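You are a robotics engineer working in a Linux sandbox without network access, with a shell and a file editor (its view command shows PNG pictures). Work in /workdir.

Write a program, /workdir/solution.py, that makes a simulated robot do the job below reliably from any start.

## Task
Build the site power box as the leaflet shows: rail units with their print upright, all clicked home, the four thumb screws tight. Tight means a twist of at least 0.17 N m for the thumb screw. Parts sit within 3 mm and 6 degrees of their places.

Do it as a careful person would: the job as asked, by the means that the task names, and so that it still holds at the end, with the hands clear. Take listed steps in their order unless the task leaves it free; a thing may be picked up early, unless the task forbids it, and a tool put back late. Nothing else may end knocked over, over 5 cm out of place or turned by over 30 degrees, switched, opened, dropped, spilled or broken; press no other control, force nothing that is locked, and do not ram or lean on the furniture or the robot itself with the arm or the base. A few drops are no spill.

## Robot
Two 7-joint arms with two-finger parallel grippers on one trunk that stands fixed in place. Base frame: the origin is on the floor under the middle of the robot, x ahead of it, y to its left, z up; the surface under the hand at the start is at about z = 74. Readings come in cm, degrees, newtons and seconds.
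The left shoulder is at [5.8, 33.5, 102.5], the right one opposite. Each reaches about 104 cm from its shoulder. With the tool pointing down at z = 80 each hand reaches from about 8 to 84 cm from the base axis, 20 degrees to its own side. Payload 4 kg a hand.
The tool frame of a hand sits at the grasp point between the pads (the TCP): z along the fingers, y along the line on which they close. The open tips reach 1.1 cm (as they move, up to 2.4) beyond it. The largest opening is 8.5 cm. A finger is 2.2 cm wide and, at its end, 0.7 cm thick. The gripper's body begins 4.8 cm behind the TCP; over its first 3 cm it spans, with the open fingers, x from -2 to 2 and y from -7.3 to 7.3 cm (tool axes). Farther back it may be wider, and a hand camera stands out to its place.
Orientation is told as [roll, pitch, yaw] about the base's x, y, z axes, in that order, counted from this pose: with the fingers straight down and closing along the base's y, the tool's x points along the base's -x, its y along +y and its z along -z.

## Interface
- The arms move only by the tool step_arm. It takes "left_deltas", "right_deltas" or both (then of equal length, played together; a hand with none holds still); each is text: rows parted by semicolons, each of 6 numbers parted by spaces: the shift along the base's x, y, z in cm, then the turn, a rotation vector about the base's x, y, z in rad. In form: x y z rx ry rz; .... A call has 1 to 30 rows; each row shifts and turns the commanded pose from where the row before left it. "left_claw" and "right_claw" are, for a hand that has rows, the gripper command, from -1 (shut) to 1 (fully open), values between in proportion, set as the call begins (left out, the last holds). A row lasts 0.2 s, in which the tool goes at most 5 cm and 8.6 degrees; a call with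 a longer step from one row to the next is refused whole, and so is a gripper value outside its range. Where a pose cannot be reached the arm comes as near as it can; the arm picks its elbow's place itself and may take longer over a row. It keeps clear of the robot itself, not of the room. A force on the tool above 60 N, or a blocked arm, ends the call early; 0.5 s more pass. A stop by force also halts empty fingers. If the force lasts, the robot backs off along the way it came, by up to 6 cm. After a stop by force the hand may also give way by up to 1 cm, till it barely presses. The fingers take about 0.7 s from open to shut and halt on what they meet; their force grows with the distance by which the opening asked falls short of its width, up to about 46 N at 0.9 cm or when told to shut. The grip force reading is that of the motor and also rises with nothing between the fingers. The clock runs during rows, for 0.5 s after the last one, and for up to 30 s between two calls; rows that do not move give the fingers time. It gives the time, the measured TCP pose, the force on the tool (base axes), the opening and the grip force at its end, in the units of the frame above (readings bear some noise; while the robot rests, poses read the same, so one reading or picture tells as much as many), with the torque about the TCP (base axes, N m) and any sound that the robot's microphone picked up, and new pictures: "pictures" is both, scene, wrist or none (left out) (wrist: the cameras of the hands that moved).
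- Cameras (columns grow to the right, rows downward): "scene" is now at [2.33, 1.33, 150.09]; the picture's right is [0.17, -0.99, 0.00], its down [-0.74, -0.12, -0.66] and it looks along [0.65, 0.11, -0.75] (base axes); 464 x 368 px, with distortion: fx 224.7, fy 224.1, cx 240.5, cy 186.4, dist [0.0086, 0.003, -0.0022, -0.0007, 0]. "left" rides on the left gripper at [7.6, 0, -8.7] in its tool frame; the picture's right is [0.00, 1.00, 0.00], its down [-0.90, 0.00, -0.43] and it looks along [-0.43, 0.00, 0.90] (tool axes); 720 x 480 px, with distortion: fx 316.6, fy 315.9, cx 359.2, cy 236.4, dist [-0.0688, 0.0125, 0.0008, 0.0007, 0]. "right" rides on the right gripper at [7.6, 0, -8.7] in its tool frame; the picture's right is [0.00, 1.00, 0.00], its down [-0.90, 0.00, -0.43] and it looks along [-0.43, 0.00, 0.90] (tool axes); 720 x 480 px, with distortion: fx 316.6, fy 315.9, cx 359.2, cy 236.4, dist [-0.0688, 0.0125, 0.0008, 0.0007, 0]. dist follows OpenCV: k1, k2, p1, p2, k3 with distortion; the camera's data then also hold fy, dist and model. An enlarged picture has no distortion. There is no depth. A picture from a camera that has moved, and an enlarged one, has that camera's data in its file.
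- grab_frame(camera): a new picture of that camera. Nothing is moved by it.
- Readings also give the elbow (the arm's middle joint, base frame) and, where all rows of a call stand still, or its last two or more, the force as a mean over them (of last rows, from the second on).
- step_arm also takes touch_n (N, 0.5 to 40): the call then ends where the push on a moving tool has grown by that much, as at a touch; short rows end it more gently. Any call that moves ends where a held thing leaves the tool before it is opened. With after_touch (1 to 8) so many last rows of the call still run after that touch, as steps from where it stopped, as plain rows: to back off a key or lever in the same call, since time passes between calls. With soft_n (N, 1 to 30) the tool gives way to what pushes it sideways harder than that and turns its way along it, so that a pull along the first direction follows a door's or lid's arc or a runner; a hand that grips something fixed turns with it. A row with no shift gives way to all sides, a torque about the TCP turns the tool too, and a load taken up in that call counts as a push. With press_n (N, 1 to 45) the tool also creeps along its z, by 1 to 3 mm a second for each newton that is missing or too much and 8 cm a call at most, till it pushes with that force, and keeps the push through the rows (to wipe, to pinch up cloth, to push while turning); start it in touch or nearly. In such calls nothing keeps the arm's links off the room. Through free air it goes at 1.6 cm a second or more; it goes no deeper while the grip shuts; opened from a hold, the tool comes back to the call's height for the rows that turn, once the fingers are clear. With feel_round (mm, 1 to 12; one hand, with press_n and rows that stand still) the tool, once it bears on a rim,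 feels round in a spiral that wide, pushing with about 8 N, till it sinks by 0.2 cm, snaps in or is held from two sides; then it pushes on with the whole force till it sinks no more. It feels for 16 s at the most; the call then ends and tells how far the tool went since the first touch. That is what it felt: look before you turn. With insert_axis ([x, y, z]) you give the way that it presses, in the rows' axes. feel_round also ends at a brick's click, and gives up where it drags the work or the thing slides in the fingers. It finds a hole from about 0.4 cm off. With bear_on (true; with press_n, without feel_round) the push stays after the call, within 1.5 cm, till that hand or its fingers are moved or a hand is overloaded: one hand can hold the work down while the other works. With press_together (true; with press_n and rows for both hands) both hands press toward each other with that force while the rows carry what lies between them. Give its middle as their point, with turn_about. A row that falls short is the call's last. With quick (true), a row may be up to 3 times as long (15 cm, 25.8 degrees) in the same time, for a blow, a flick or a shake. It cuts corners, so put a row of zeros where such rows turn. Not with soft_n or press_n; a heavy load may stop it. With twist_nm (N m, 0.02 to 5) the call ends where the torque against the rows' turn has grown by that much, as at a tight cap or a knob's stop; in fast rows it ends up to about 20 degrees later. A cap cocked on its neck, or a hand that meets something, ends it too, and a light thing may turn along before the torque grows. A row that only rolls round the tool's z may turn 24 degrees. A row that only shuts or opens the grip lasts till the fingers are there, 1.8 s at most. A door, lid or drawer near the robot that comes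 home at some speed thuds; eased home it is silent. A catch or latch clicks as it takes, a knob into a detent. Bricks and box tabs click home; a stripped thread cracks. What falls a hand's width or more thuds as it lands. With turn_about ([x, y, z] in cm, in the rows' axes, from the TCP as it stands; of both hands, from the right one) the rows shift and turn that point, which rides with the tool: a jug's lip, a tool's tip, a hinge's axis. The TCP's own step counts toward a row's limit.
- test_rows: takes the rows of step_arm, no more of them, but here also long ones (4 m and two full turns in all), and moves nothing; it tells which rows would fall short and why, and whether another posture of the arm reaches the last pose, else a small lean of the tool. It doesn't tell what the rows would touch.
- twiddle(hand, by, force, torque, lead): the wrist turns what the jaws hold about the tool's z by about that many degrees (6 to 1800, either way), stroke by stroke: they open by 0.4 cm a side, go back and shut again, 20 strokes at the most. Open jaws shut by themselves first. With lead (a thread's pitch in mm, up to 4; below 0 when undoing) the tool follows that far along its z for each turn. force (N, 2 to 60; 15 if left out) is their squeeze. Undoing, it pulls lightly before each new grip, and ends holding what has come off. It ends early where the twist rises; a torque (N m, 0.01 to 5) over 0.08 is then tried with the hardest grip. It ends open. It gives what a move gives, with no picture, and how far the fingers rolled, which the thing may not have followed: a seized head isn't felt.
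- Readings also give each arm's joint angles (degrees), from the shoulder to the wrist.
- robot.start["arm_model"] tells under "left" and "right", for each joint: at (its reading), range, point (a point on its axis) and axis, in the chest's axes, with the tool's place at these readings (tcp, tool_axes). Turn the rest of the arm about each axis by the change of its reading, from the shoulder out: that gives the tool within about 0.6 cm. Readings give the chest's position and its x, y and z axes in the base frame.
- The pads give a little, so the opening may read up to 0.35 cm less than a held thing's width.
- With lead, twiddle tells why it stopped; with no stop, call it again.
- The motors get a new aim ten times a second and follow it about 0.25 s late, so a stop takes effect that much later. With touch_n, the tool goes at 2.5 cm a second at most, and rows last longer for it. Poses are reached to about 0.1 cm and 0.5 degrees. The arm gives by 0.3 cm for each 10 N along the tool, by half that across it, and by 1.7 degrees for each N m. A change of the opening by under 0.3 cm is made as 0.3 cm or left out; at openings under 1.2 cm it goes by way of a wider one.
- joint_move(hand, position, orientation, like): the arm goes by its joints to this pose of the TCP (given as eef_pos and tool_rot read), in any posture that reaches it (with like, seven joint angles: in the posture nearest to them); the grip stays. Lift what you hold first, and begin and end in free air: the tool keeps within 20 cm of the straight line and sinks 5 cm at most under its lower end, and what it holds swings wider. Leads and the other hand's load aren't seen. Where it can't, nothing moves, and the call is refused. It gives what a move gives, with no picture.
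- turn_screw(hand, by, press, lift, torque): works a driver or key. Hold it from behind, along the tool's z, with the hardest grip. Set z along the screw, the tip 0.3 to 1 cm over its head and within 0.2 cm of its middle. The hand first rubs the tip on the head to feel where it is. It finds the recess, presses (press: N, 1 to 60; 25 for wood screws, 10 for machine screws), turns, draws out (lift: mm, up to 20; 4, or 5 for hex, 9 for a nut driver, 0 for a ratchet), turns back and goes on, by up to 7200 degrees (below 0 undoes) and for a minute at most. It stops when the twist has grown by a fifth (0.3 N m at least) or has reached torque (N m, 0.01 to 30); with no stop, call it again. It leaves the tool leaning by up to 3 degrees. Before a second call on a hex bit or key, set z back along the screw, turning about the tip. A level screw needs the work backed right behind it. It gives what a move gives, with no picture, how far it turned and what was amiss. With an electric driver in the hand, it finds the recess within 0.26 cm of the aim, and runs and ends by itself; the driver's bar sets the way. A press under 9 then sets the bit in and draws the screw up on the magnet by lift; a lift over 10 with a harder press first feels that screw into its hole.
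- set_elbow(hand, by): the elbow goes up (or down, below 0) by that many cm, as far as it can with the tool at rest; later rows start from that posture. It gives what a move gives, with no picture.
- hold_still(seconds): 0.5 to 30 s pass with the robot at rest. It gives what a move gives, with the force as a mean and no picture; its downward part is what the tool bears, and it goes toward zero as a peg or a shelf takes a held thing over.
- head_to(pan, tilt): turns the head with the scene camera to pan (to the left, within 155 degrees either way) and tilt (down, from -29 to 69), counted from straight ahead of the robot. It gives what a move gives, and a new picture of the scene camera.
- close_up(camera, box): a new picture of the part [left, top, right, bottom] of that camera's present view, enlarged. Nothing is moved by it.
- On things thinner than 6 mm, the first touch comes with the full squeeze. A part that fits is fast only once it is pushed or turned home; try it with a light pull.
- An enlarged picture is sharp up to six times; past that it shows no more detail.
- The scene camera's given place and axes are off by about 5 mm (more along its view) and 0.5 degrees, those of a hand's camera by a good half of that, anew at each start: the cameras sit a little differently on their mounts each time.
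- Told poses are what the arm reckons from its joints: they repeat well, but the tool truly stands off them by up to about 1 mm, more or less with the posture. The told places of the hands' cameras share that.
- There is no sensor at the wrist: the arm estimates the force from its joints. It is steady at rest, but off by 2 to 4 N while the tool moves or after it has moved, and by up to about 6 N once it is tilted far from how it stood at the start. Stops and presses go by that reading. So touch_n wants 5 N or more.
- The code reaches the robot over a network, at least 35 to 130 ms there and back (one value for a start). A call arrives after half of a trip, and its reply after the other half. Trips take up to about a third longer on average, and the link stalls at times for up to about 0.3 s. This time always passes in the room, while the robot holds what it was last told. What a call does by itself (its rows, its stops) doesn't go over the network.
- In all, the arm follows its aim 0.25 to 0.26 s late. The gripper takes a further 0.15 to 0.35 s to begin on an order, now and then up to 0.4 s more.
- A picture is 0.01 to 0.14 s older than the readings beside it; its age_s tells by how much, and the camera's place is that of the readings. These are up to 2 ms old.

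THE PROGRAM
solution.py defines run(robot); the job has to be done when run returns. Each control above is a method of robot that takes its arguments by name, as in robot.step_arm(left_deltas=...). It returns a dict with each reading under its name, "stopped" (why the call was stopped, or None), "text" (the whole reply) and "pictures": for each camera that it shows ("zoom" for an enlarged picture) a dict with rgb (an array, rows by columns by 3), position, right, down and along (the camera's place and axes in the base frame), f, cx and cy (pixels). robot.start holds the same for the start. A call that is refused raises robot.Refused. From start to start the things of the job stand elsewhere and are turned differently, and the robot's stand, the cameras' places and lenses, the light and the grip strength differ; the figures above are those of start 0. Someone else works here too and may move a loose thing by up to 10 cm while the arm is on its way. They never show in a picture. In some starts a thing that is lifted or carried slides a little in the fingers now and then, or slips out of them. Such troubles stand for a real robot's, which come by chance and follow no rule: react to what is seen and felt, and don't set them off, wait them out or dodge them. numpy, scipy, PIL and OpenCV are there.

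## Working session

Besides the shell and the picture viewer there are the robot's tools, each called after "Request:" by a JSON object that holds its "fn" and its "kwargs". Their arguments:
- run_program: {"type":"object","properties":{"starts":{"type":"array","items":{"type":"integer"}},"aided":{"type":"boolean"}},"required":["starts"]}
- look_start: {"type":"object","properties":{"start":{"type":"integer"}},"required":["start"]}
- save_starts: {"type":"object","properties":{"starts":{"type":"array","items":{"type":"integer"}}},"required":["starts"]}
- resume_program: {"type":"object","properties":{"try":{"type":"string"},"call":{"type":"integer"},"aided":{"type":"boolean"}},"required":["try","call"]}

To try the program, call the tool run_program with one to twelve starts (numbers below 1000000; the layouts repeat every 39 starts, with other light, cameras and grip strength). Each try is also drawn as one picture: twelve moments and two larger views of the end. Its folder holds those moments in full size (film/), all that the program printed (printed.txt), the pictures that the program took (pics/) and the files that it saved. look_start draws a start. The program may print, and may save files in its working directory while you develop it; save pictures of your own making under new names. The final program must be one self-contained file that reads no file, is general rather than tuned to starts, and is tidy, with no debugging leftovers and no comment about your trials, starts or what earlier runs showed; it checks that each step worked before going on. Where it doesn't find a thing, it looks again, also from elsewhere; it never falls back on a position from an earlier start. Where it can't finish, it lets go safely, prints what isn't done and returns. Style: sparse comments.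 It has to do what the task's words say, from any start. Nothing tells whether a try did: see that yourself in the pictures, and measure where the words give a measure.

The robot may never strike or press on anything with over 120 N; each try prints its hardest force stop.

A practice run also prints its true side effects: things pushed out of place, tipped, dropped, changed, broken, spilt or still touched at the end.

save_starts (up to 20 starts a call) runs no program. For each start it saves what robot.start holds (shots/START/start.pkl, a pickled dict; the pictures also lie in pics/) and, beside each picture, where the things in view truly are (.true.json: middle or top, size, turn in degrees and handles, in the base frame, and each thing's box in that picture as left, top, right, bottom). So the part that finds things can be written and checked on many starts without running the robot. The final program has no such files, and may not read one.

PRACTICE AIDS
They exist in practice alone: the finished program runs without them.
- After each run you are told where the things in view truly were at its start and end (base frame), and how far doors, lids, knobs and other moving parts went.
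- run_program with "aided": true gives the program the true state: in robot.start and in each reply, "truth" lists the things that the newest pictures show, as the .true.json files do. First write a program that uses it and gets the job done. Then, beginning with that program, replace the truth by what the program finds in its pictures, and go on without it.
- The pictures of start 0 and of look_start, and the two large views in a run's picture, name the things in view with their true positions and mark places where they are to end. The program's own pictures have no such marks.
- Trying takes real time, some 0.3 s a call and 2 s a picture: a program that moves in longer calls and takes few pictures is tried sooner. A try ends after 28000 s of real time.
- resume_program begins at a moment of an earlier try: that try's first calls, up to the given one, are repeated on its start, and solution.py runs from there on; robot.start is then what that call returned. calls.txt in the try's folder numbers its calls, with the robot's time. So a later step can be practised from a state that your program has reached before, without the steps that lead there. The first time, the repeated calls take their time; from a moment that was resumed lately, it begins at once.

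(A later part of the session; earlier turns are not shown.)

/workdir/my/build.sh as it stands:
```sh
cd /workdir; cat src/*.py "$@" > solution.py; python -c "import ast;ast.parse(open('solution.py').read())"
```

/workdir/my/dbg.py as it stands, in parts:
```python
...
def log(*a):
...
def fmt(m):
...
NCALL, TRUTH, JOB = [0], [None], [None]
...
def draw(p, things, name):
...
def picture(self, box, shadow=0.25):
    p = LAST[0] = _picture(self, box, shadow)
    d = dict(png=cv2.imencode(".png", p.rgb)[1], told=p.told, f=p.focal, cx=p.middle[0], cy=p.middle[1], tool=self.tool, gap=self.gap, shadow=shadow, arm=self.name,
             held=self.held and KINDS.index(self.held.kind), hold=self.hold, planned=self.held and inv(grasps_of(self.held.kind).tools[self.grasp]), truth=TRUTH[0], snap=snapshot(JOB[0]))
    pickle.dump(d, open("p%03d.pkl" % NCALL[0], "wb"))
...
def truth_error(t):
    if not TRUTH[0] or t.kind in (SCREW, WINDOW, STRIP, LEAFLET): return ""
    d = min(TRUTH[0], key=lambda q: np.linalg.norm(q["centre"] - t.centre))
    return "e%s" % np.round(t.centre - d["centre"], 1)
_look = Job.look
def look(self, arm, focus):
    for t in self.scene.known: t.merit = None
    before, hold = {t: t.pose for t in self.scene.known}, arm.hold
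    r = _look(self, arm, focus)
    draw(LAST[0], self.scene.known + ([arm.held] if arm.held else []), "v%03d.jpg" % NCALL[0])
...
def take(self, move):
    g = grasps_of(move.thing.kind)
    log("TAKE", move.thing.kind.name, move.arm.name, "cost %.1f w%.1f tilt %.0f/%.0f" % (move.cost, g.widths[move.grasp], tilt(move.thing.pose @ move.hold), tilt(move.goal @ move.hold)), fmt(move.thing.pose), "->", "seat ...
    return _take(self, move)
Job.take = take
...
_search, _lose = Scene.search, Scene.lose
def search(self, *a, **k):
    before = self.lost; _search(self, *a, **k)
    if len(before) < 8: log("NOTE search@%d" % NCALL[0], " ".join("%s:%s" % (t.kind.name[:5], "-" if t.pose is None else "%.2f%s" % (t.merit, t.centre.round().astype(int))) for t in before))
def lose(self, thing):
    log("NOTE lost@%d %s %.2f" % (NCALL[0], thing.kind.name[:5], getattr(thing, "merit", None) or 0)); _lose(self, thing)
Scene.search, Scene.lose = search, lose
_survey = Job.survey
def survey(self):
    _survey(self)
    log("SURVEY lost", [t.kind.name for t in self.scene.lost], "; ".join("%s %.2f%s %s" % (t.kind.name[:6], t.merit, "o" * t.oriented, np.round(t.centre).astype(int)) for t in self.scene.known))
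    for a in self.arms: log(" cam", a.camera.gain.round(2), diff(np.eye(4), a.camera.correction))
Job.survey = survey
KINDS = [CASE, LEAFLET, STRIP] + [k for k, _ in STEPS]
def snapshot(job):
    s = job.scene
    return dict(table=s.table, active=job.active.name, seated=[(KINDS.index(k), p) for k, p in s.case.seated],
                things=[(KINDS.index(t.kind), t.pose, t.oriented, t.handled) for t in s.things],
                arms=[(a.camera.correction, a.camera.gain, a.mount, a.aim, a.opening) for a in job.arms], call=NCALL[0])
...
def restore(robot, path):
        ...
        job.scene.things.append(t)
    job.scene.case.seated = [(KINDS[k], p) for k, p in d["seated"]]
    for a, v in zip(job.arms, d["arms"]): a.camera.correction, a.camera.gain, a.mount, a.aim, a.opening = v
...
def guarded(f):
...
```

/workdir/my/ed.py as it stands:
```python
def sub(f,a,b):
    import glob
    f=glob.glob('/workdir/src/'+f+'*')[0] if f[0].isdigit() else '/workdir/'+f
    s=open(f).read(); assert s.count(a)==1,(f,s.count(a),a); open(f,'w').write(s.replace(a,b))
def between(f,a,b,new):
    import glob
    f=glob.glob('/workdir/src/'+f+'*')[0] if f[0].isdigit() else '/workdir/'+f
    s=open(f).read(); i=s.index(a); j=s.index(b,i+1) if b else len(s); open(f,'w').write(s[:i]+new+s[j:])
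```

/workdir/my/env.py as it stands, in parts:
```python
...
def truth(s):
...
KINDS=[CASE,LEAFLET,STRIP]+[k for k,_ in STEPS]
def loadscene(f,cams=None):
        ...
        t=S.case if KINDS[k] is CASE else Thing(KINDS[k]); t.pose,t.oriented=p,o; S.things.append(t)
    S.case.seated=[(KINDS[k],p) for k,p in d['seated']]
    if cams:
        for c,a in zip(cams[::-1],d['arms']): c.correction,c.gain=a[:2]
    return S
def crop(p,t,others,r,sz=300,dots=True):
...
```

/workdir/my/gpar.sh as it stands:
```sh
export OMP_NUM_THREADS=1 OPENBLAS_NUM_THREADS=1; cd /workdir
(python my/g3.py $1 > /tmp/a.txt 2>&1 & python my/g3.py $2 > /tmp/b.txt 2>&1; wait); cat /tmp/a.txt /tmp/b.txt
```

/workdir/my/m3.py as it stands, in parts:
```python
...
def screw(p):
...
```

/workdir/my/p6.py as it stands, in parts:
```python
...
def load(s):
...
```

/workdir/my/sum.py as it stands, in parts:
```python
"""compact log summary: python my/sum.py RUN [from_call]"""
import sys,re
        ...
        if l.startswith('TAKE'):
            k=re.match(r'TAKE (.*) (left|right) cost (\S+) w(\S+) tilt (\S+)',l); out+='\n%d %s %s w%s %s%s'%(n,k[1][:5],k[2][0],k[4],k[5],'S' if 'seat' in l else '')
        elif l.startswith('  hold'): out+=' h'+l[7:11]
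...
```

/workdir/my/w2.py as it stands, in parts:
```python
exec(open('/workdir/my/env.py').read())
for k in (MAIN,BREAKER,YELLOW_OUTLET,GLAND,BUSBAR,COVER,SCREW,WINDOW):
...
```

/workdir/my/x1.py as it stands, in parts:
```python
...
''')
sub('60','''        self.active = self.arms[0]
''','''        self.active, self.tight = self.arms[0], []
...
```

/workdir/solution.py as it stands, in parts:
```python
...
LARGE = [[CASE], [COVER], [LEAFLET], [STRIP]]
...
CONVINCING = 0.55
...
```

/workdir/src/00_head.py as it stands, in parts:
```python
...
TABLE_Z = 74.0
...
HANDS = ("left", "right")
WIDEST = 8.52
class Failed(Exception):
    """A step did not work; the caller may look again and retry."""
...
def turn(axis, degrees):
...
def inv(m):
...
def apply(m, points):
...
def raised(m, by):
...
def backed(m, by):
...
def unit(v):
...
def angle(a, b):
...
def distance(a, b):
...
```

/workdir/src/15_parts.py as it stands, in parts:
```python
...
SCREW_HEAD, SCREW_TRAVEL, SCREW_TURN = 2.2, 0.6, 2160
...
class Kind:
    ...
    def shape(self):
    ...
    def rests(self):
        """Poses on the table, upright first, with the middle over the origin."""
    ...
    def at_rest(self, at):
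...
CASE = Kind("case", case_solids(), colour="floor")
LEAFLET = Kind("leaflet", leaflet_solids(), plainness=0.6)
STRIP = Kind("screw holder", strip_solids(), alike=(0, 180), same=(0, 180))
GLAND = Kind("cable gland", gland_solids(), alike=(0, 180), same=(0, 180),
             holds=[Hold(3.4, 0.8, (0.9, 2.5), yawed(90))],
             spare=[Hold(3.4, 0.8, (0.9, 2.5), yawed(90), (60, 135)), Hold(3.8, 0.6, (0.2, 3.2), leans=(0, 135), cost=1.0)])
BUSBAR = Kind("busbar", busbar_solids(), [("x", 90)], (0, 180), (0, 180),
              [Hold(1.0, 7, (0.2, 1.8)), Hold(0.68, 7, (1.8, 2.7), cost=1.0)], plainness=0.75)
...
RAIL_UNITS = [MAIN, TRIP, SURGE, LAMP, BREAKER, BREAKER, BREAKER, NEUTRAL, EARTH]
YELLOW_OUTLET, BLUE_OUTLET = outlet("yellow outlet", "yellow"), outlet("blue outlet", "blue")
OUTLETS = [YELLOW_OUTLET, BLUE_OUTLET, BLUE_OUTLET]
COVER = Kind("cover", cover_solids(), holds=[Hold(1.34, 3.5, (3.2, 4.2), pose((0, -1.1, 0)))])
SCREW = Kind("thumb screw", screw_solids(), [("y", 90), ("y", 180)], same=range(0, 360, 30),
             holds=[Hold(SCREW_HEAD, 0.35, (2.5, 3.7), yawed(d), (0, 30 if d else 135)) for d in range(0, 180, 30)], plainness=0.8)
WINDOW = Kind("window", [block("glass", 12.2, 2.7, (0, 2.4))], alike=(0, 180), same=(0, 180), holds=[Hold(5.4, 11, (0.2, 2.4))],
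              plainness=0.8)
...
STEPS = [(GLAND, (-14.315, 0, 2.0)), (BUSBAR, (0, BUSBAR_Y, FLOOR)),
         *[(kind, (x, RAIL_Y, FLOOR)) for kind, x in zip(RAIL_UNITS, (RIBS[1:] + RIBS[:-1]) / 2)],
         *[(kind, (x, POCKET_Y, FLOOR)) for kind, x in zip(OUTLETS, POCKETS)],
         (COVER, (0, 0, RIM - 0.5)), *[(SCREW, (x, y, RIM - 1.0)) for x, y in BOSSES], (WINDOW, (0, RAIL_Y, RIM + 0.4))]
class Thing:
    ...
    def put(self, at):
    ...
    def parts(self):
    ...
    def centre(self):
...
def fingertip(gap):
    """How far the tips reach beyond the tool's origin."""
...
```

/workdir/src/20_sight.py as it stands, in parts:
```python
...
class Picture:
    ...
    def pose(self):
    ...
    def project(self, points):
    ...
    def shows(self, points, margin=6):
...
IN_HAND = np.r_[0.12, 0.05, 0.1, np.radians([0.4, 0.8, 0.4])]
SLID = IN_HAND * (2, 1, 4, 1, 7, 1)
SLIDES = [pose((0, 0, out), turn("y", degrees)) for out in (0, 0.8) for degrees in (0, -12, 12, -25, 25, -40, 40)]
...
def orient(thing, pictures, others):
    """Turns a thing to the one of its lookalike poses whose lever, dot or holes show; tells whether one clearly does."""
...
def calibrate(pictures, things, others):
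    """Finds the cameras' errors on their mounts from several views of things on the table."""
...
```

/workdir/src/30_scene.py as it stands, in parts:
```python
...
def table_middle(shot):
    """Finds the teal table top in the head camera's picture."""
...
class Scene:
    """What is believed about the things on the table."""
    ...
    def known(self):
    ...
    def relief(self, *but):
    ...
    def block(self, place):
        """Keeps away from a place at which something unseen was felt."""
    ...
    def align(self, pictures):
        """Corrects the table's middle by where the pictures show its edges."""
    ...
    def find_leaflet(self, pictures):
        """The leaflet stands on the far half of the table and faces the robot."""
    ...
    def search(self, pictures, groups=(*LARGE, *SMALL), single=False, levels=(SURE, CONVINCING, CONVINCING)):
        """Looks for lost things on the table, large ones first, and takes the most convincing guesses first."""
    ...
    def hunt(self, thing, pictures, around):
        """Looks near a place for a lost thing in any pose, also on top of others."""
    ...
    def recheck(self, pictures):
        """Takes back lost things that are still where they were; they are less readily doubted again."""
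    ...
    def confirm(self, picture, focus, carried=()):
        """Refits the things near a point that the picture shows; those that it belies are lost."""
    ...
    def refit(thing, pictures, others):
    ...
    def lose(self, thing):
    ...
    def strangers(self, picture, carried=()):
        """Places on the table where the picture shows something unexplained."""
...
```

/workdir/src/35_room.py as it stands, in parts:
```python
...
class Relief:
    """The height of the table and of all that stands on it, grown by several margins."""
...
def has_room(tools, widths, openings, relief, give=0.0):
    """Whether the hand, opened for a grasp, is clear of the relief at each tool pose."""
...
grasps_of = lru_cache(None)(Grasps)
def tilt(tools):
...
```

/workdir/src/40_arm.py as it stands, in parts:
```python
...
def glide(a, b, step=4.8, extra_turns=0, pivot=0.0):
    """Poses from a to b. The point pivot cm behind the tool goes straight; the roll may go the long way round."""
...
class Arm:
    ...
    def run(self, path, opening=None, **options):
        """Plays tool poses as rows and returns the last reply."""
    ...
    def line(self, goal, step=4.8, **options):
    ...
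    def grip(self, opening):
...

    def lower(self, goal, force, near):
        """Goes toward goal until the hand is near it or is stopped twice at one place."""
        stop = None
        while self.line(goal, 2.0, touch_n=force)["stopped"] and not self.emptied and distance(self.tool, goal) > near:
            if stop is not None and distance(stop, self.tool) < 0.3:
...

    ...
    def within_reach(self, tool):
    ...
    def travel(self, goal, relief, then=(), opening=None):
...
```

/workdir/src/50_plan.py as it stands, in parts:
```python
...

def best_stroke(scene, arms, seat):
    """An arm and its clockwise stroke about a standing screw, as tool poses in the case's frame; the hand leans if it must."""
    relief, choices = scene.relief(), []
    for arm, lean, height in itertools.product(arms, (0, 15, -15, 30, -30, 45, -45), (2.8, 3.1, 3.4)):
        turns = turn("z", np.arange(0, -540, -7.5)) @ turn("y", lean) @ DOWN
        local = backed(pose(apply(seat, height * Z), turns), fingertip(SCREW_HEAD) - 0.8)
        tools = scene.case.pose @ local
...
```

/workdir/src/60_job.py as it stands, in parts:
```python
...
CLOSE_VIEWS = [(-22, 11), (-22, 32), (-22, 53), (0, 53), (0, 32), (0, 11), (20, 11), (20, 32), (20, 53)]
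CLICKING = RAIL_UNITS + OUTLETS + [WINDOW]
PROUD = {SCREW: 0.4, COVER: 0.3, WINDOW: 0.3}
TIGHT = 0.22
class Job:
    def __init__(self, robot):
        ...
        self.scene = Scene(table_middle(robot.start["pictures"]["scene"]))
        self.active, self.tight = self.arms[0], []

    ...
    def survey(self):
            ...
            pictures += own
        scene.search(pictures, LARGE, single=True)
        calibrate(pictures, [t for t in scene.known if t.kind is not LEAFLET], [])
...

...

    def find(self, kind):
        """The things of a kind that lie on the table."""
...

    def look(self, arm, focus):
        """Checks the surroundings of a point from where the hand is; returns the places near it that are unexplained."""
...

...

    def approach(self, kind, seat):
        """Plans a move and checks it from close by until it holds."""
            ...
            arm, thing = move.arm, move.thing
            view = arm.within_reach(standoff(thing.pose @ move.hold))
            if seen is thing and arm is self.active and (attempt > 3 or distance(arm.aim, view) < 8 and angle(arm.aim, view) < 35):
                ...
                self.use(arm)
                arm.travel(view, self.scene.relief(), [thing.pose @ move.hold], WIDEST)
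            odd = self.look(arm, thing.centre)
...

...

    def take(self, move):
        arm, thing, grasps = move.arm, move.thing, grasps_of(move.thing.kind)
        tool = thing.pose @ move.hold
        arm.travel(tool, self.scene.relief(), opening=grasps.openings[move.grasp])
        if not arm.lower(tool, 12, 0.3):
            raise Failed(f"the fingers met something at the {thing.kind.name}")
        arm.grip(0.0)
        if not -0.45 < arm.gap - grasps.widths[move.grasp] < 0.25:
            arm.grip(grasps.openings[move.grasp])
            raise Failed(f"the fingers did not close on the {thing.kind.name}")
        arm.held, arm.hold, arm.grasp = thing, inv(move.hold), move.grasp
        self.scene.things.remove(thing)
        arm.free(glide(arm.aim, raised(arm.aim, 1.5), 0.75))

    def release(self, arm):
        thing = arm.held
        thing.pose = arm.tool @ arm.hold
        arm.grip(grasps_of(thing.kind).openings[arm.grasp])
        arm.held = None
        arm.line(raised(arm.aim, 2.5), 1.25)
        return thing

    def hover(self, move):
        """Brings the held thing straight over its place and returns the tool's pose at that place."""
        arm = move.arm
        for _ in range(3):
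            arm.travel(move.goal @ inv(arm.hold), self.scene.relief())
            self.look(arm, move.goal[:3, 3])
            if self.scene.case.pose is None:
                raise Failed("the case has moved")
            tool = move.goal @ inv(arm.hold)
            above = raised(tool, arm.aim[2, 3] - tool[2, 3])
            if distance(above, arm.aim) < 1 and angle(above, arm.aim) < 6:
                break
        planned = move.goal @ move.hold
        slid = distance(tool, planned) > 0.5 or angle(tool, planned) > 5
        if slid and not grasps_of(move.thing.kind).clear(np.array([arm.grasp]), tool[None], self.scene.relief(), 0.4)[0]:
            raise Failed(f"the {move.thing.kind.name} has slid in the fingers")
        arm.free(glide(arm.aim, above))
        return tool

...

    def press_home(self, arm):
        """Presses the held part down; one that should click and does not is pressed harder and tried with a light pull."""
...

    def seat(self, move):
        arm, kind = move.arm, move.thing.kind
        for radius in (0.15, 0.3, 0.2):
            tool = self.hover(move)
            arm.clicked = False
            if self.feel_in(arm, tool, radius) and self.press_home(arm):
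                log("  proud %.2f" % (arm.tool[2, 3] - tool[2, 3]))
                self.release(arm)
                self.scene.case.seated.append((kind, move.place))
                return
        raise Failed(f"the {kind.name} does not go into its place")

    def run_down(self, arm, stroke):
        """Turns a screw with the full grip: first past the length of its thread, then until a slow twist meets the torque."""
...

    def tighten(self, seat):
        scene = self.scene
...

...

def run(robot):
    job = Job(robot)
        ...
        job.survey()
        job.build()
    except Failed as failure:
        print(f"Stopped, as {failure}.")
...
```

```bash
cd /workdir/my; cat > /tmp/e.py <<'E'
from ed import *
sub('60','''CLICKING = RAIL''','''ROUND_VIEWS = [(38, range(90, 271, 30), (0, 25, 45)), (33, (100, 115, 130), (45,)), (33, (230, 245, 260), (45,))]
CLICKING = RAIL''')
sub('60','PROUD = {SCREW: 0.4,','PROUD = {SCREW: 0.33,')
sub('60','self.active, self.tight = self.arms[0], []','self.active = self.arms[0]')
between('60','        scene.search(pictures, LARGE, single=True)','    def find(self','''        scene.align(pictures)
        scene.search(pictures, LARGE, single=True)
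        calibrate(pictures, scene.known, [])
        scene.find_leaflet(pictures)
        scene.search(pictures)
        calibrate(pictures, [t for t in scene.known if t.kind not in (LEAFLET, WINDOW, SCREW, BUSBAR)], [])
        if scene.lost:
            self.recover([place for picture in pictures for place in scene.strangers(picture)])

    def rescan(self, place, wanted=()):
        """Looks at a place from above and, while one of the wanted things is missing, from two sides."""
        scene, pictures = self.scene, []
        for far, yaws, leans in ROUND_VIEWS:
            if not pictures or any(t.pose is None for t in wanted):
                pictures += filter(None, [self.overlook(np.r_[place[:2], TABLE_Z + 2], far, None, yaws, leans)])
                if pictures:
                    scene.recheck(pictures)
                    scene.search(pictures, levels=[SURE])
        if pictures:
            for thing in wanted:
                if thing.pose is None and thing.kind.holds:
                    scene.hunt(thing, pictures, place)
            scene.confirm(pictures[0], place)
            scene.search(pictures, levels=[CONVINCING] * 2)

    def recover(self, suspects=()):
        """Looks for lost things: where they were and at unexplained places, then all over the table and in the case."""
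        scene, tried = self.scene, []
        for _ in range(3):
            for thing in scene.lost:
                if thing.pose is None and thing.last is not None:
                    place, thing.last = thing.last, None
                    self.rescan(place, [thing])
        for place in suspects:
            if scene.lost and all(np.linalg.norm(place - other) > 8 for other in tried):
                tried.append(place)
                self.rescan(place)
        for arm in sorted(self.arms, key=lambda arm: arm is not self.active):
            views = self.sweep(arm, CLOSE_VIEWS, 36)
            while scene.lost and (picture := next(views, None)):
                scene.recheck([picture])
                scene.search([picture])
                tried += scene.strangers(picture)
        for place in [t.centre for t in scene.known if t is scene.case] + tried[:6]:
            if scene.lost:
                self.rescan(place, scene.lost)
        for thing in scene.lost:
            thing.last = None

''')
between('60','    def look(self','    def approach','''    def look(self, arm, focus, slides=SLIDES[:1]):
        """Checks the surroundings of a point from where the hand is; returns the places near it that are unexplained."""
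        scene, picture = self.scene, arm.picture(AT_HAND, shadow=1.0)
        carried = self.check_hold(arm, picture, slides) if arm.held else []
        scene.confirm(picture, focus, carried)
        return [place for place in scene.strangers(picture, carried) if np.linalg.norm((place - focus)[:2]) < 10]

    def check_hold(self, arm, picture, slides):
        """Measures how the thing lies in the fingers."""
        thing, others, pads = arm.held, self.scene.parts(), backed(arm.tool, 1 - fingertip(arm.gap))
        if arm.emptied:
            raise Failed(f"the {thing.kind.name} slipped")
        thing.pose = arm.tool @ arm.hold
        thing.merit = refit(thing, [picture], others, IN_HAND, SLID, pads, slides)
        if thing.merit < BELIED * thing.kind.plainness:
            thing.merit = refit(thing, [picture], others, IN_HAND, SLID, pads, SLIDES)
        thing.oriented = thing.oriented or orient(thing, [picture], others)
        arm.hold = inv(arm.tool) @ thing.pose
        return thing.parts

''')
sub('60','view = arm.within_reach(standoff(thing.pose @ move.hold))','view = arm.within_reach(standoff(move.tool))')
sub('60','[thing.pose @ move.hold], WIDEST)','[move.tool], WIDEST)')
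between('60','    def take(self','    def press_home','''    def take(self, move):
        arm, thing, grasp, tool = move.arm, move.thing, move.grasp, move.tool
        along_pads = unit(Z - tool[2, 1] * tool[:3, 1])
        way = [pose(2.5 * along_pads) @ tool] * bool(along_pads[2] < 0.98) + [tool]
        arm.travel(way[0], self.scene.relief(), way, grasp.opening)
        if not all(arm.lower(at, 12, 0.3) for at in way):
            raise Failed(f"the fingers met something at the {thing.kind.name}")
        arm.grip(0.0)
        if not -0.45 < arm.gap - grasp.width < 0.25:
            arm.grip(grasp.opening)
            arm.line(way[0])
            raise Failed(f"the fingers did not close on the {thing.kind.name}")
        arm.held, arm.hold, arm.grasp, arm.clicked = thing, inv(grasp.tool), grasp, False
        self.scene.things.remove(thing)

    def release(self, arm):
        thing = arm.held
        thing.pose = arm.tool @ arm.hold
        arm.grip(arm.grasp.opening)
        arm.held = None
        arm.line(raised(arm.aim, 2.5), 1.25)
        return thing

    def leave(self, thing, astray=False):
        """Enters a thing that the hand has let go of among those that lie about."""
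        self.scene.things.append(thing)
        thing.astray, thing.trust, thing.handled, thing.shunned = astray, 1, thing.handled + 1, []
        if astray or thing.kind.at_rest(thing.pose):
            thing.put(thing.pose)
        else:
            self.scene.lose(thing)
            thing.former = None

    def hover(self, move, slides=SLIDES[:1]):
        """Lifts the held thing, brings it straight over its place and returns the tool's pose at that place."""
        arm, scene = move.arm, self.scene
        arm.free(glide(arm.aim, raised(arm.aim, 1.5), 0.75))
        for _ in range(3):
            arm.travel(move.goal @ inv(arm.hold), scene.relief())
            self.look(arm, move.goal[:3, 3], slides)
            if move.anchor is not None and move.anchor.pose is None:
                raise Failed("the case has moved")
            tool = move.goal @ inv(arm.hold)
            above = raised(tool, arm.aim[2, 3] - tool[2, 3])
            if distance(above, arm.aim) < 1 and angle(above, arm.aim) < 6:
                break
        planned = move.goal @ arm.grasp.tool
        slid = distance(tool, planned) > 0.5 or angle(tool, planned) > 5
        if slid and not has_room(tool[None], arm.grasp.width, arm.grasp.opening, scene.relief(), 0.4)[0]:
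            raise Failed(f"the {move.thing.kind.name} has slid in the fingers")
        arm.free(glide(arm.aim, above))
        return tool

    def set_down(self, move):
        arm = move.arm
        tool = self.hover(move)
        if not arm.lower(raised(tool, -0.15), 10, 0.8):
            if not arm.emptied:
                self.scene.block(move.goal)
            raise Failed(f"the {move.thing.kind.name} could not be set down")
        self.leave(self.release(arm))

    def feel_in(self, arm, tool, radius):
        """Lowers the held thing at its place, then at spots around that, until it sinks in."""
        kind = arm.held.kind
        allowed, step = PROUD.get(kind, 0.7), 0.2 if kind is SCREW else 2.0
        if kind is SCREW:
            arm.lower(raised(tool, 1.3), 10, 0.3)
        for aside in [0 * X, *(turn("z", np.arange(0, 360, 60)) @ X * radius)]:
            spot = pose(aside) @ tool
            if aside.any():
                arm.free([raised(arm.aim, 0.6), raised(spot, arm.aim[2, 3] + 0.6 - spot[2, 3])])
            depth = 0.7 if kind is SCREW else 1.5
            sunk = arm.lower(raised(spot, -depth), 10, depth + allowed, step)
            log("  proud %.2f" % (arm.tool[2, 3] - tool[2, 3]))
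            if arm.emptied:
                raise Failed(f"the {kind.name} slipped")
            if sunk:
                return arm.tool[2, 3] - tool[2, 3] > -0.6 * depth
        return False

''')
sub('40','''    def lower(self, goal, force, near):''','''    def lower(self, goal, force, near, step=2.0):''')
sub('40','self.line(goal, 2.0, touch_n=force)','self.line(goal, step, touch_n=force)')
between('60','    def seat(self','    def run_down','''    def seat(self, move):
        arm, thing, kind = move.arm, move.thing, move.thing.kind
        twins = move.goal @ kind.same
        home = kind in CLICKING and np.any((distance(twins, thing.pose) < 0.5) & (angle(twins, thing.pose) < 5)) and self.press_home(arm)
        for radius, slides in ((0.15, SLIDES[:1]), (0.3, SLIDES), (0.2, SLIDES)):
            home = home or self.feel_in(arm, self.hover(move, slides), radius) and self.press_home(arm)
        if not home:
            raise Failed(f"the {kind.name} does not go into its place")
        self.release(arm)

''')
between('60','    def tighten(self','def run(robot)','''    def tighten(self, screw, seat):
        scene = self.scene
        arm, stroke = best_stroke(scene, sorted(self.arms, key=lambda arm: arm is not self.active), screw, seat)
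        log("NOTE stroke", arm.name, len(stroke), tilt(stroke[0]).round())
        self.use(arm)
        arm.travel(arm.within_reach(standoff(scene.case.pose @ stroke[0])), scene.relief(), scene.case.pose @ stroke, WIDEST)
        self.look(arm, screw.centre)
        if not self.standing([screw], seat):
            raise Failed("a thumb screw does not stand in its hole")
        stroke = list(scene.case.pose @ stroke)
        arm.travel(stroke[0], scene.relief(), stroke, SCREW_HEAD + 1)
        try:
            if not arm.lower(stroke[0], 12, 0.3):
                raise Failed("the fingers met something at the thumb screw")
            self.run_down(arm, stroke)
        finally:
            arm.grip(SCREW_HEAD + 1)
            arm.line(raised(arm.aim, 3))
        scene.things.remove(screw)

    def standing(self, screws, seat):
        """The screw that stands in a seat, if any."""
        case = self.scene.case.pose
        return next((s for s in screws if case is not None and s.pose is not None and upright(s.pose) and distance(s.pose, case @ seat) < 0.9), None)

    def let_go(self):
        """Frees the hand: sets down what it holds, or notes where that fell."""
        arm, scene = self.active, self.scene
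        for attempt in range(4):
            if arm.emptied:
                thing, arm.held = arm.held, None
                thing.pose = pose(np.clip(arm.trail[:3, 3] - arm.tool[:3, 3], -4, 4)) @ arm.tool @ arm.hold
                scene.things.append(thing)
                scene.lose(thing)
                thing.former = None
                arm.line(arm.within_reach(raised(arm.aim, 7)))
            with suppress(Failed):
                if arm.held and attempt < 3:
                    self.set_down(Planner(scene, self.arms, arm.held, None).stow(arm))
                elif arm.held:
                    arm.lower(raised(arm.aim, TABLE_Z - arm.aim[2, 3]), 10, 0)
                    self.leave(self.release(arm))

    def advance(self, kind, seat):
        """One move toward fitting a part; tells whether it is fitted."""
        things = self.find(kind)
        if kind is SCREW and (screw := self.standing(things, seat)):
            self.tighten(screw, seat)
            return True
        move = self.approach(kind, raised(seat, SCREW_TRAVEL * (kind is SCREW)))
        with move.shunned_on_failure():
            self.take(move)
        if move.place is None:
            self.let_go()
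        elif move.anchor is None:
            self.set_down(move)
        else:
            self.seat(move)
            if kind is not SCREW:
                return True
            move.thing.pose = move.goal
            self.leave(move.thing, astray=True)
        return False

    def fit_part(self, kind, seat):
        """Works on a part until it is fitted; after every second mishap it takes a fresh look at the part and the case."""
        scene, troubles = self.scene, []
        for _ in range(18):
            try:
                if self.advance(kind, seat):
                    return scene.case.seated.append((kind, seat))
            except Failed as failure:
                log("FAILED", failure)
                troubles.append(failure)
                self.let_go()
                if len(troubles) % 2 == 0 and not scene.lost:
                    for place in [t.centre for t in scene.known if t.kind in (kind, CASE)]:
                        self.rescan(place)
        raise troubles[-1] if troubles else Failed(f"the {kind.name} could not be brought to its place")

    def undone(self):
        return [f"{kind.name} not {'tight' if kind is SCREW else 'fitted'}" for kind, _ in STEPS[len(self.scene.case.seated):]]


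''')
sub('60','''        job.build()
''','''        for kind, place in STEPS:
            job.fit_part(kind, pose(place))
''')
sub('50','def best_stroke(scene, arms, seat):','def best_stroke(scene, arms, screw, seat):')
sub('50','relief, choices = scene.relief(), []','relief, choices = Relief(scene.table, scene.parts(screw)), []')
sub('50','pose(apply(seat, height * Z), turns)','pose(apply(seat, (height + SCREW_TRAVEL) * Z), turns)')
E
PYTHONPATH=/workdir/my python /tmp/e.py; cd ..; sed -n '/^def best_stroke/,$p' src/50_plan.py
```

```text
def best_stroke(scene, arms, screw, seat):
    """An arm and its clockwise stroke about a standing screw, as tool poses in the case's frame; the hand leans if it must."""
    relief, choices = Relief(scene.table, scene.parts(screw)), []
    for arm, lean, height in itertools.product(arms, (0, 15, -15, 30, -30, 45, -45), (2.8, 3.1, 3.4)):
        turns = turn("z", np.arange(0, -540, -7.5)) @ turn("y", lean) @ DOWN
        local = backed(pose(apply(seat, (height + SCREW_TRAVEL) * Z), turns), fingertip(SCREW_HEAD) - 0.8)
        tools = scene.case.pose @ local
        strain = np.maximum(arm.kinematics.strain(tools), arm.kinematics.strain(raised(tools, 4)))
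        for level, points in enumerate(hand_points(SCREW_HEAD + 0.8, SCREW_HEAD + 1)):
            strain[relief.lacking(tools, points, level) > 0] = np.inf
        for count in (7, 10, 13, 19, 25):
            costs = np.lib.stride_tricks.sliding_window_view(strain, count).max(1) + 70 / count + abs(lean) / 12 + 3 * height
            choices.append((costs.min() + (arm is not arms[0]), arm, local[costs.argmin():][:count:1 if lean else 3]))
    cost, arm, stroke = min(choices, key=lambda choice: choice[0])
    if not np.isfinite(cost):
        raise Failed("a thumb screw is out of reach")
    return arm, stroke
```

```bash
cd /workdir/my; cat > /tmp/e.py <<'E'
from ed import *
sub('60','''                troubles.append(failure)
                self.let_go()
''','''                troubles.append(str(failure))
                self.let_go()
                if troubles.count(troubles[-1]) > 4:
                    break
''')
sub('60','''raise troubles[-1] if troubles else Failed(f"the {kind.name} could not be brought to its place")''','''raise Failed(troubles[-1] if troubles else f"the {kind.name} could not be brought to its place")''')
D='my/dbg.py'
sub(D,'planned=self.held and inv(grasps_of(self.held.kind).tools[self.grasp])','planned=self.held and inv(self.grasp.tool)')
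sub(D,'def look(self, arm, focus):','def look(self, arm, focus, *a):')
sub(D,'r = _look(self, arm, focus)','r = _look(self, arm, focus, *a)')
between(D,'    g = grasps_of(move.thing.kind)','    return _take','''    log("TAKE", move.thing.kind.name, move.arm.name, "cost %.1f w%.1f tilt %.0f/%.0f" % (move.cost, move.grasp.width, tilt(move.tool), -1 if move.place is None else tilt(move.goal @ move.grasp.tool)), fmt(move.thing.pose), "astray" * move.thing.astray, "->", "seat" if move.anchor else "any" if move.place is None else fmt(move.goal))
''')
between(D,'def search(self','def lose(self','''def search(self, *a, **k):
    before = self.lost; _search(self, *a, **k)
    if 0 < len(before) < 8 and len(self.lost) < len(before): log("NOTE search@%d" % NCALL[0], " ".join("%s:%s" % (t.kind.name[:5], "-" if t.pose is None else "%.2f%s" % (t.merit, t.centre.round().astype(int))) for t in before))
_hunt, _recheck = Scene.hunt, Scene.recheck
def hunt(self, thing, pictures, around):
    t0 = time.process_time(); _hunt(self, thing, pictures, around)
    log("NOTE hunt@%d %s %.2f" % (NCALL[0], thing.kind.name[:5], thing.merit), "-" if thing.pose is None else "%s z%s%s %s" % (thing.centre.round(1), thing.pose[2, :3].round(1), "A" * thing.astray, truth_error(thing)), "%.0fs" % (time.process_time() - t0))
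    pickle.dump(dict(kind=KINDS.index(thing.kind), around=around, calls=[p.call for p in pictures], pose=thing.pose), open("h%03d.pkl" % NCALL[0], "wb"))
    for p in pictures: draw(p, self.known, "v%03d.jpg" % p.call)
def recheck(self, pictures):
    before = self.lost; _recheck(self, pictures)
    for t in before:
        if t.pose is not None: log("NOTE back@%d %s %.2f" % (NCALL[0], t.kind.name[:5], t.merit))
Scene.hunt, Scene.recheck = hunt, recheck
''')
sub(D,'''    d = dict(png=''','''    p.call = NCALL[0]
    d = dict(png=''')
sub(D,'things=[(KINDS.index(t.kind), t.pose, t.oriented, t.handled) for t in s.things],','things=[(KINDS.index(t.kind), t.pose, t.oriented, t.handled) for t in s.things], extra=[(t.astray, t.last, t.former) for t in s.things],')
sub(D,'''    job.scene.case.seated = [(KINDS''','''    for t, e in zip(job.scene.things, d.get("extra", [])): t.astray, t.last, t.former = e
    job.scene.case.seated = [(KINDS''')
sub(D,'''    if not TRUTH[0] or t.kind in (SCREW, WINDOW, STRIP, LEAFLET): return ""
    d = min(TRUTH[0], key=lambda q: np.linalg.norm(q["centre"] - t.centre))''','''    if not TRUTH[0] or t.kind in (SCREW, WINDOW, STRIP, LEAFLET): return ""
    d = min([q for q in TRUTH[0] if t.kind.name.split()[0] in q["name"]] or TRUTH[0], key=lambda q: np.linalg.norm(q["centre"] - t.centre))''')
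sub('my/env.py','''    S.case.seated=[(KINDS[k],p) for k,p in d['seated']]
    return S
def loaddump''','''    S.case.seated=[(KINDS[k],p) for k,p in d['seated']]
    for t,e in zip(S.things,d.get('extra',[])): t.astray,t.last,t.former=e
    return S
def loaddump''')
sub('my/sum.py',"""'S' if 'seat' in l else '')""","""'A'*('astray' in l)+'S'*('seat' in l))""")
E
PYTHONPATH=/workdir/my python /tmp/e.py
cat > e1.py <<'E'
_run = run
def run(robot):
    guarded(lambda: _run(robot))
    job = JOB[0]
    def f():
        c = job.scene.case
        if c.pose is not None:
            p = job.overlook(c.centre, 30); draw(p, job.scene.known, 'end.jpg'); cv2.imwrite('end_raw.jpg', p.rgb[..., ::-1])
        job.park(job.active)
    guarded(f)
E
cat > inj.py <<'E'
RNG, DROPPED, SEATING = np.random.default_rng(int(time.time() * 1000) % 100000), set(), [False]
_free, _seat = Arm.free, Job.seat
def seat(self, move):
    step = len(self.scene.case.seated)
    SEATING[0] = step not in DROPPED and move.thing.kind is not BUSBAR and RNG.random() < (0.9 if move.thing.kind in (COVER, WINDOW) else 0.55)
    DROPPED.add(step)
    try: return _seat(self, move)
    finally: SEATING[0] = False
def free(self, path, opening=None):
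    if SEATING[0] and self.held and len(path) > 3:
        case = JOB[0].scene.case
        local = apply(inv(case.pose), np.array([apply(at @ self.hold, self.held.kind.shape.centre) for at in path]))
        over = np.flatnonzero((np.abs(local[:, 0]) < 17) & (np.abs(local[:, 1]) < 12))
        if len(over):
            SEATING[0] = False
            k = max(1, RNG.choice(over) - 1) if RNG.random() < .7 else len(path)
            log("NOTE INJECT %d/%d" % (k, len(path)))
            self.run(path[:k]); self.run((path[k:] + path[-1:] * 4)[:4], opening=min(WIDEST, self.gap + 1.5))
            self.line(raised(self.aim, 6)); self.grip(0.0)
            raise Failed("injected drop")
    return _free(self, path, opening)
Arm.free, Job.seat = free, seat
E
cat > g3.py <<'E'
import sys
exec(open('/workdir/my/env.py').read())
NAMES={'power box case':CASE,'power box cover':COVER,'copper busbar':BUSBAR,'cable gland':GLAND,'yellow site outlet':YELLOW_OUTLET,'blue site outlet':BLUE_OUTLET,**{k.name:k for k in RAIL_UNITS}}
class Rob: pass
def world(s):
    r=Rob(); r.start=pickle.load(open(f'/workdir/shots/{s}/start.pkl','rb')); rd=dict(r.start); arms=[Arm(r,h,rd) for h in HANDS]
    S=Scene(table_middle(r.start['pictures']['scene']))
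    if os.path.exists(f'/workdir/my/lab{s}.pkl'):
        for t,(n,p) in zip(S.things,pickle.load(open(f'/workdir/my/lab{s}.pkl','rb'))):
            if t.kind in (LEAFLET,STRIP,SCREW,WINDOW): t.pose=p
    else:
        S.things[1].pose=pose([S.table[0]+12,S.table[1],74],turn('z',-90)); S.things[2].pose=pose([S.table[0]-23,S.table[1]-2,74],turn('z',90))
    for d in truth(s):
        k=NAMES[d['name']]; t=next((t for t in S.lost if t.kind is k),None)
        if t: t.pose=pose(np.array(d['centre'])*(1,1,0),turn('z',d['yaw']+180*(d['tilt']>0 and k in OUTLETS)))@k.rests[int(d['tilt']>0)]; t.oriented=True
    return S,arms
def sim(S,arms,s,limit=16):
    out=[]; t0=time.time(); n=0
    for kind,place in STEPS:
        seat=pose(place); o=kind.name[:4]+':'; worst=0
        for tries in range(6):
            things=[t for t in S.known if t.kind is kind]
            if not things: break
            try: m=next_move(S,arms,things,raised(seat,.6*(kind is SCREW)))
            except Failed as e: o+='FAIL%s'%things[0].centre.round(); S.things.remove(things[0]); worst=99; break
            n+=1; worst=max(worst,m.cost,20*(m.thing.kind is not kind))
            o+='%s%s%.0f/%.0f%s(%.0f)'%('*'*(m.thing.kind is not kind),m.arm.name[0],tilt(m.tool),tilt(m.goal@m.grasp.tool),'W'*int(m.grasp.width>7)+'L'*int(not upright(m.goal)),m.cost)
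            m.arm.aim=raised(m.goal@m.grasp.tool,8); m.thing.pose=m.goal; m.thing.handled+=1
            if m.anchor is S.case: S.things.remove(m.thing); break
        else: o+='LOOP'; worst=99
        if kind is SCREW:
            try: a,st=best_stroke(S,arms,None,seat); o+='t%.0f'%tilt(st[0])
            except Failed: o+='NOSTROKE'; worst=99
        S.case.seated.append((kind,seat))
        if worst>limit: out.append(o)
    print(s,S.case.pose[:2,3].round(),'n',n,'t%.0f'%(time.time()-t0),' '.join(out),flush=True)
if __name__=='__main__':
  for s in map(int,sys.argv[1:]): sim(*world(s),s,20)
E
cd ..; bash my/gpar.sh "4 38" "20 0"
```

```text
4 [65. 15.] n 32 t79 
38 [70. -5.] n 36 t31 thum:FAIL[87.  0. 75.]t30
20 [66. 11.] n 27 t76 circ:FAIL[81.  3. 75.]
0 [70. 15.] n 36 t20 
```

```bash
cd /workdir; wc -l src/*; ls my/inj.py my/e1.py; bash my/build.sh my/dbg.py my/e1.py my/inj.py && echo built; sed -n '/    def rescan/,/    def approach/p' src/60_job.py | head -90
```

```text
   111 src/00_head.py
    53 src/05_col.py
   121 src/10_shape.py
   238 src/15_parts.py
   408 src/20_sight.py
   176 src/30_scene.py
   109 src/35_room.py
   250 src/40_arm.py
   206 src/50_plan.py
   382 src/60_job.py
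  2054 total
my/e1.py
my/inj.py
built
    def rescan(self, place, wanted=()):
        """Looks at a place from above and, while one of the wanted things is missing, from two sides."""
        scene, pictures = self.scene, []
        for far, yaws, leans in ROUND_VIEWS:
            if not pictures or any(t.pose is None for t in wanted):
                pictures += filter(None, [self.overlook(np.r_[place[:2], TABLE_Z + 2], far, None, yaws, leans)])
                if pictures:
                    scene.recheck(pictures)
                    scene.search(pictures, levels=[SURE])
        if pictures:
            for thing in wanted:
                if thing.pose is None and thing.kind.holds:
                    scene.hunt(thing, pictures, place)
            scene.confirm(pictures[0], place)
            scene.search(pictures, levels=[CONVINCING] * 2)

    def recover(self, suspects=()):
        """Looks for lost things: where they were and at unexplained places, then all over the table and in the case."""
        scene, tried = self.scene, []
        for _ in range(3):
            for thing in scene.lost:
                if thing.pose is None and thing.last is not None:
                    place, thing.last = thing.last, None
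                    self.rescan(place, [thing])
        for place in suspects:
            if scene.lost and all(np.linalg.norm(place - other) > 8 for other in tried):
                tried.append(place)
                self.rescan(place)
        for arm in sorted(self.arms, key=lambda arm: arm is not self.active):
            views = self.sweep(arm, CLOSE_VIEWS, 36)
            while scene.lost and (picture := next(views, None)):
                scene.recheck([picture])
                scene.search([picture])
                tried += scene.strangers(picture)
        for place in [t.centre for t in scene.known if t is scene.case] + tried[:6]:
            if scene.lost:
                self.rescan(place, scene.lost)
        for thing in scene.lost:
            thing.last = None

    def find(self, kind):
        """The things of a kind that lie on the table."""
        scene = self.scene
        if any(t.last is not None for t in scene.lost) or not {kind, CASE} <= {t.kind for t in scene.known}:
            self.recover()
        for wanted in (CASE, kind):
            if not any(t.kind is wanted for t in scene.known):
                raise Failed(f"the {wanted.name} is not to be seen")
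        return [t for t in scene.known if t.kind is kind]

    def look(self, arm, focus, slides=SLIDES[:1]):
        """Checks the surroundings of a point from where the hand is; returns the places near it that are unexplained."""
        scene, picture = self.scene, arm.picture(AT_HAND, shadow=1.0)
        carried = self.check_hold(arm, picture, slides) if arm.held else []
        scene.confirm(picture, focus, carried)
        return [place for place in scene.strangers(picture, carried) if np.linalg.norm((place - focus)[:2]) < 10]

    def check_hold(self, arm, picture, slides):
        """Measures how the thing lies in the fingers."""
        thing, others, pads = arm.held, self.scene.parts(), backed(arm.tool, 1 - fingertip(arm.gap))
        if arm.emptied:
            raise Failed(f"the {thing.kind.name} slipped")
        thing.pose = arm.tool @ arm.hold
        thing.merit = refit(thing, [picture], others, IN_HAND, SLID, pads, slides)
        if thing.merit < BELIED * thing.kind.plainness:
            thing.merit = refit(thing, [picture], others, IN_HAND, SLID, pads, SLIDES)
        thing.oriented = thing.oriented or orient(thing, [picture], others)
        arm.hold = inv(arm.tool) @ thing.pose
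        return thing.parts

    def approach(self, kind, seat):
```

```bash
cd /workdir
cat > my/h0.py <<'E'
import sys
exec(open('/workdir/my/env.py').read())
fs=sorted(glob.glob('runs/018_start48/p0[0-3]*.pkl')); P=[loaddump(f) for f in fs]
S=next(S for p,S,d in P if S.known); cams={}
last=next(d for p,S_,d in P if S_.known)
pics=[]
for p,S_,d in P:
    if not S_.known:
        p.camera.correction,p.camera.gain=last['snap']['arms'][HANDS.index(d['arm'])][:2]; pics.append(p)
for t in S.known[3:]:
    views=sorted(pics,key=lambda p:np.linalg.norm(p.project(t.centre)-p.size/2))[:3]; views=[p for p in views if p.shows(t.centre)]
    old=t.pose; c=t.centre; t.pose=None; t0=time.time()
    S.hunt(t,views,c+(4,-3,0))
    print(t.kind.name[:8],len(views),'%.2f'%t.merit,'-' if t.pose is None else '%s d%.1f a%.0f'%(t.astray,np.linalg.norm(t.centre-c),angle(old@t.kind.same,t.pose).min()),'%.0fs'%(time.time()-t0),flush=True)
    t.pose=old; t.astray=False
E
OMP_NUM_THREADS=1 python my/h0.py
```

```text
cable gl 2 0.88 False d0.0 a0 4s
busbar 2 0.82 False d0.1 a0 4s
main swi 3 0.84 False d0.0 a0 5s
earth le 3 0.74 False d0.0 a0 5s
surge ar 2 0.95 False d0.0 a0 3s
supply l 2 0.94 False d0.1 a0 3s
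circuit  3 0.87 False d0.0 a0 6s
circuit  3 0.84 False d0.0 a0 5s
circuit  1 0.85 False d0.1 a0 2s
neutral  2 0.87 False d0.0 a0 2s
earth bl 2 0.94 False d0.0 a0 3s
yellow o 1 0.88 False d0.0 a0 2s
blue out 1 0.91 True d0.5 a1 2s
blue out 1 0.91 False d0.1 a0 2s
cover 3 0.96 False d0.0 a0 7s
thumb sc 3 0.86 True d0.1 a6 4s
thumb sc 3 0.83 True d0.0 a14 5s
window 2 0.94 False d0.0 a0 4s
```

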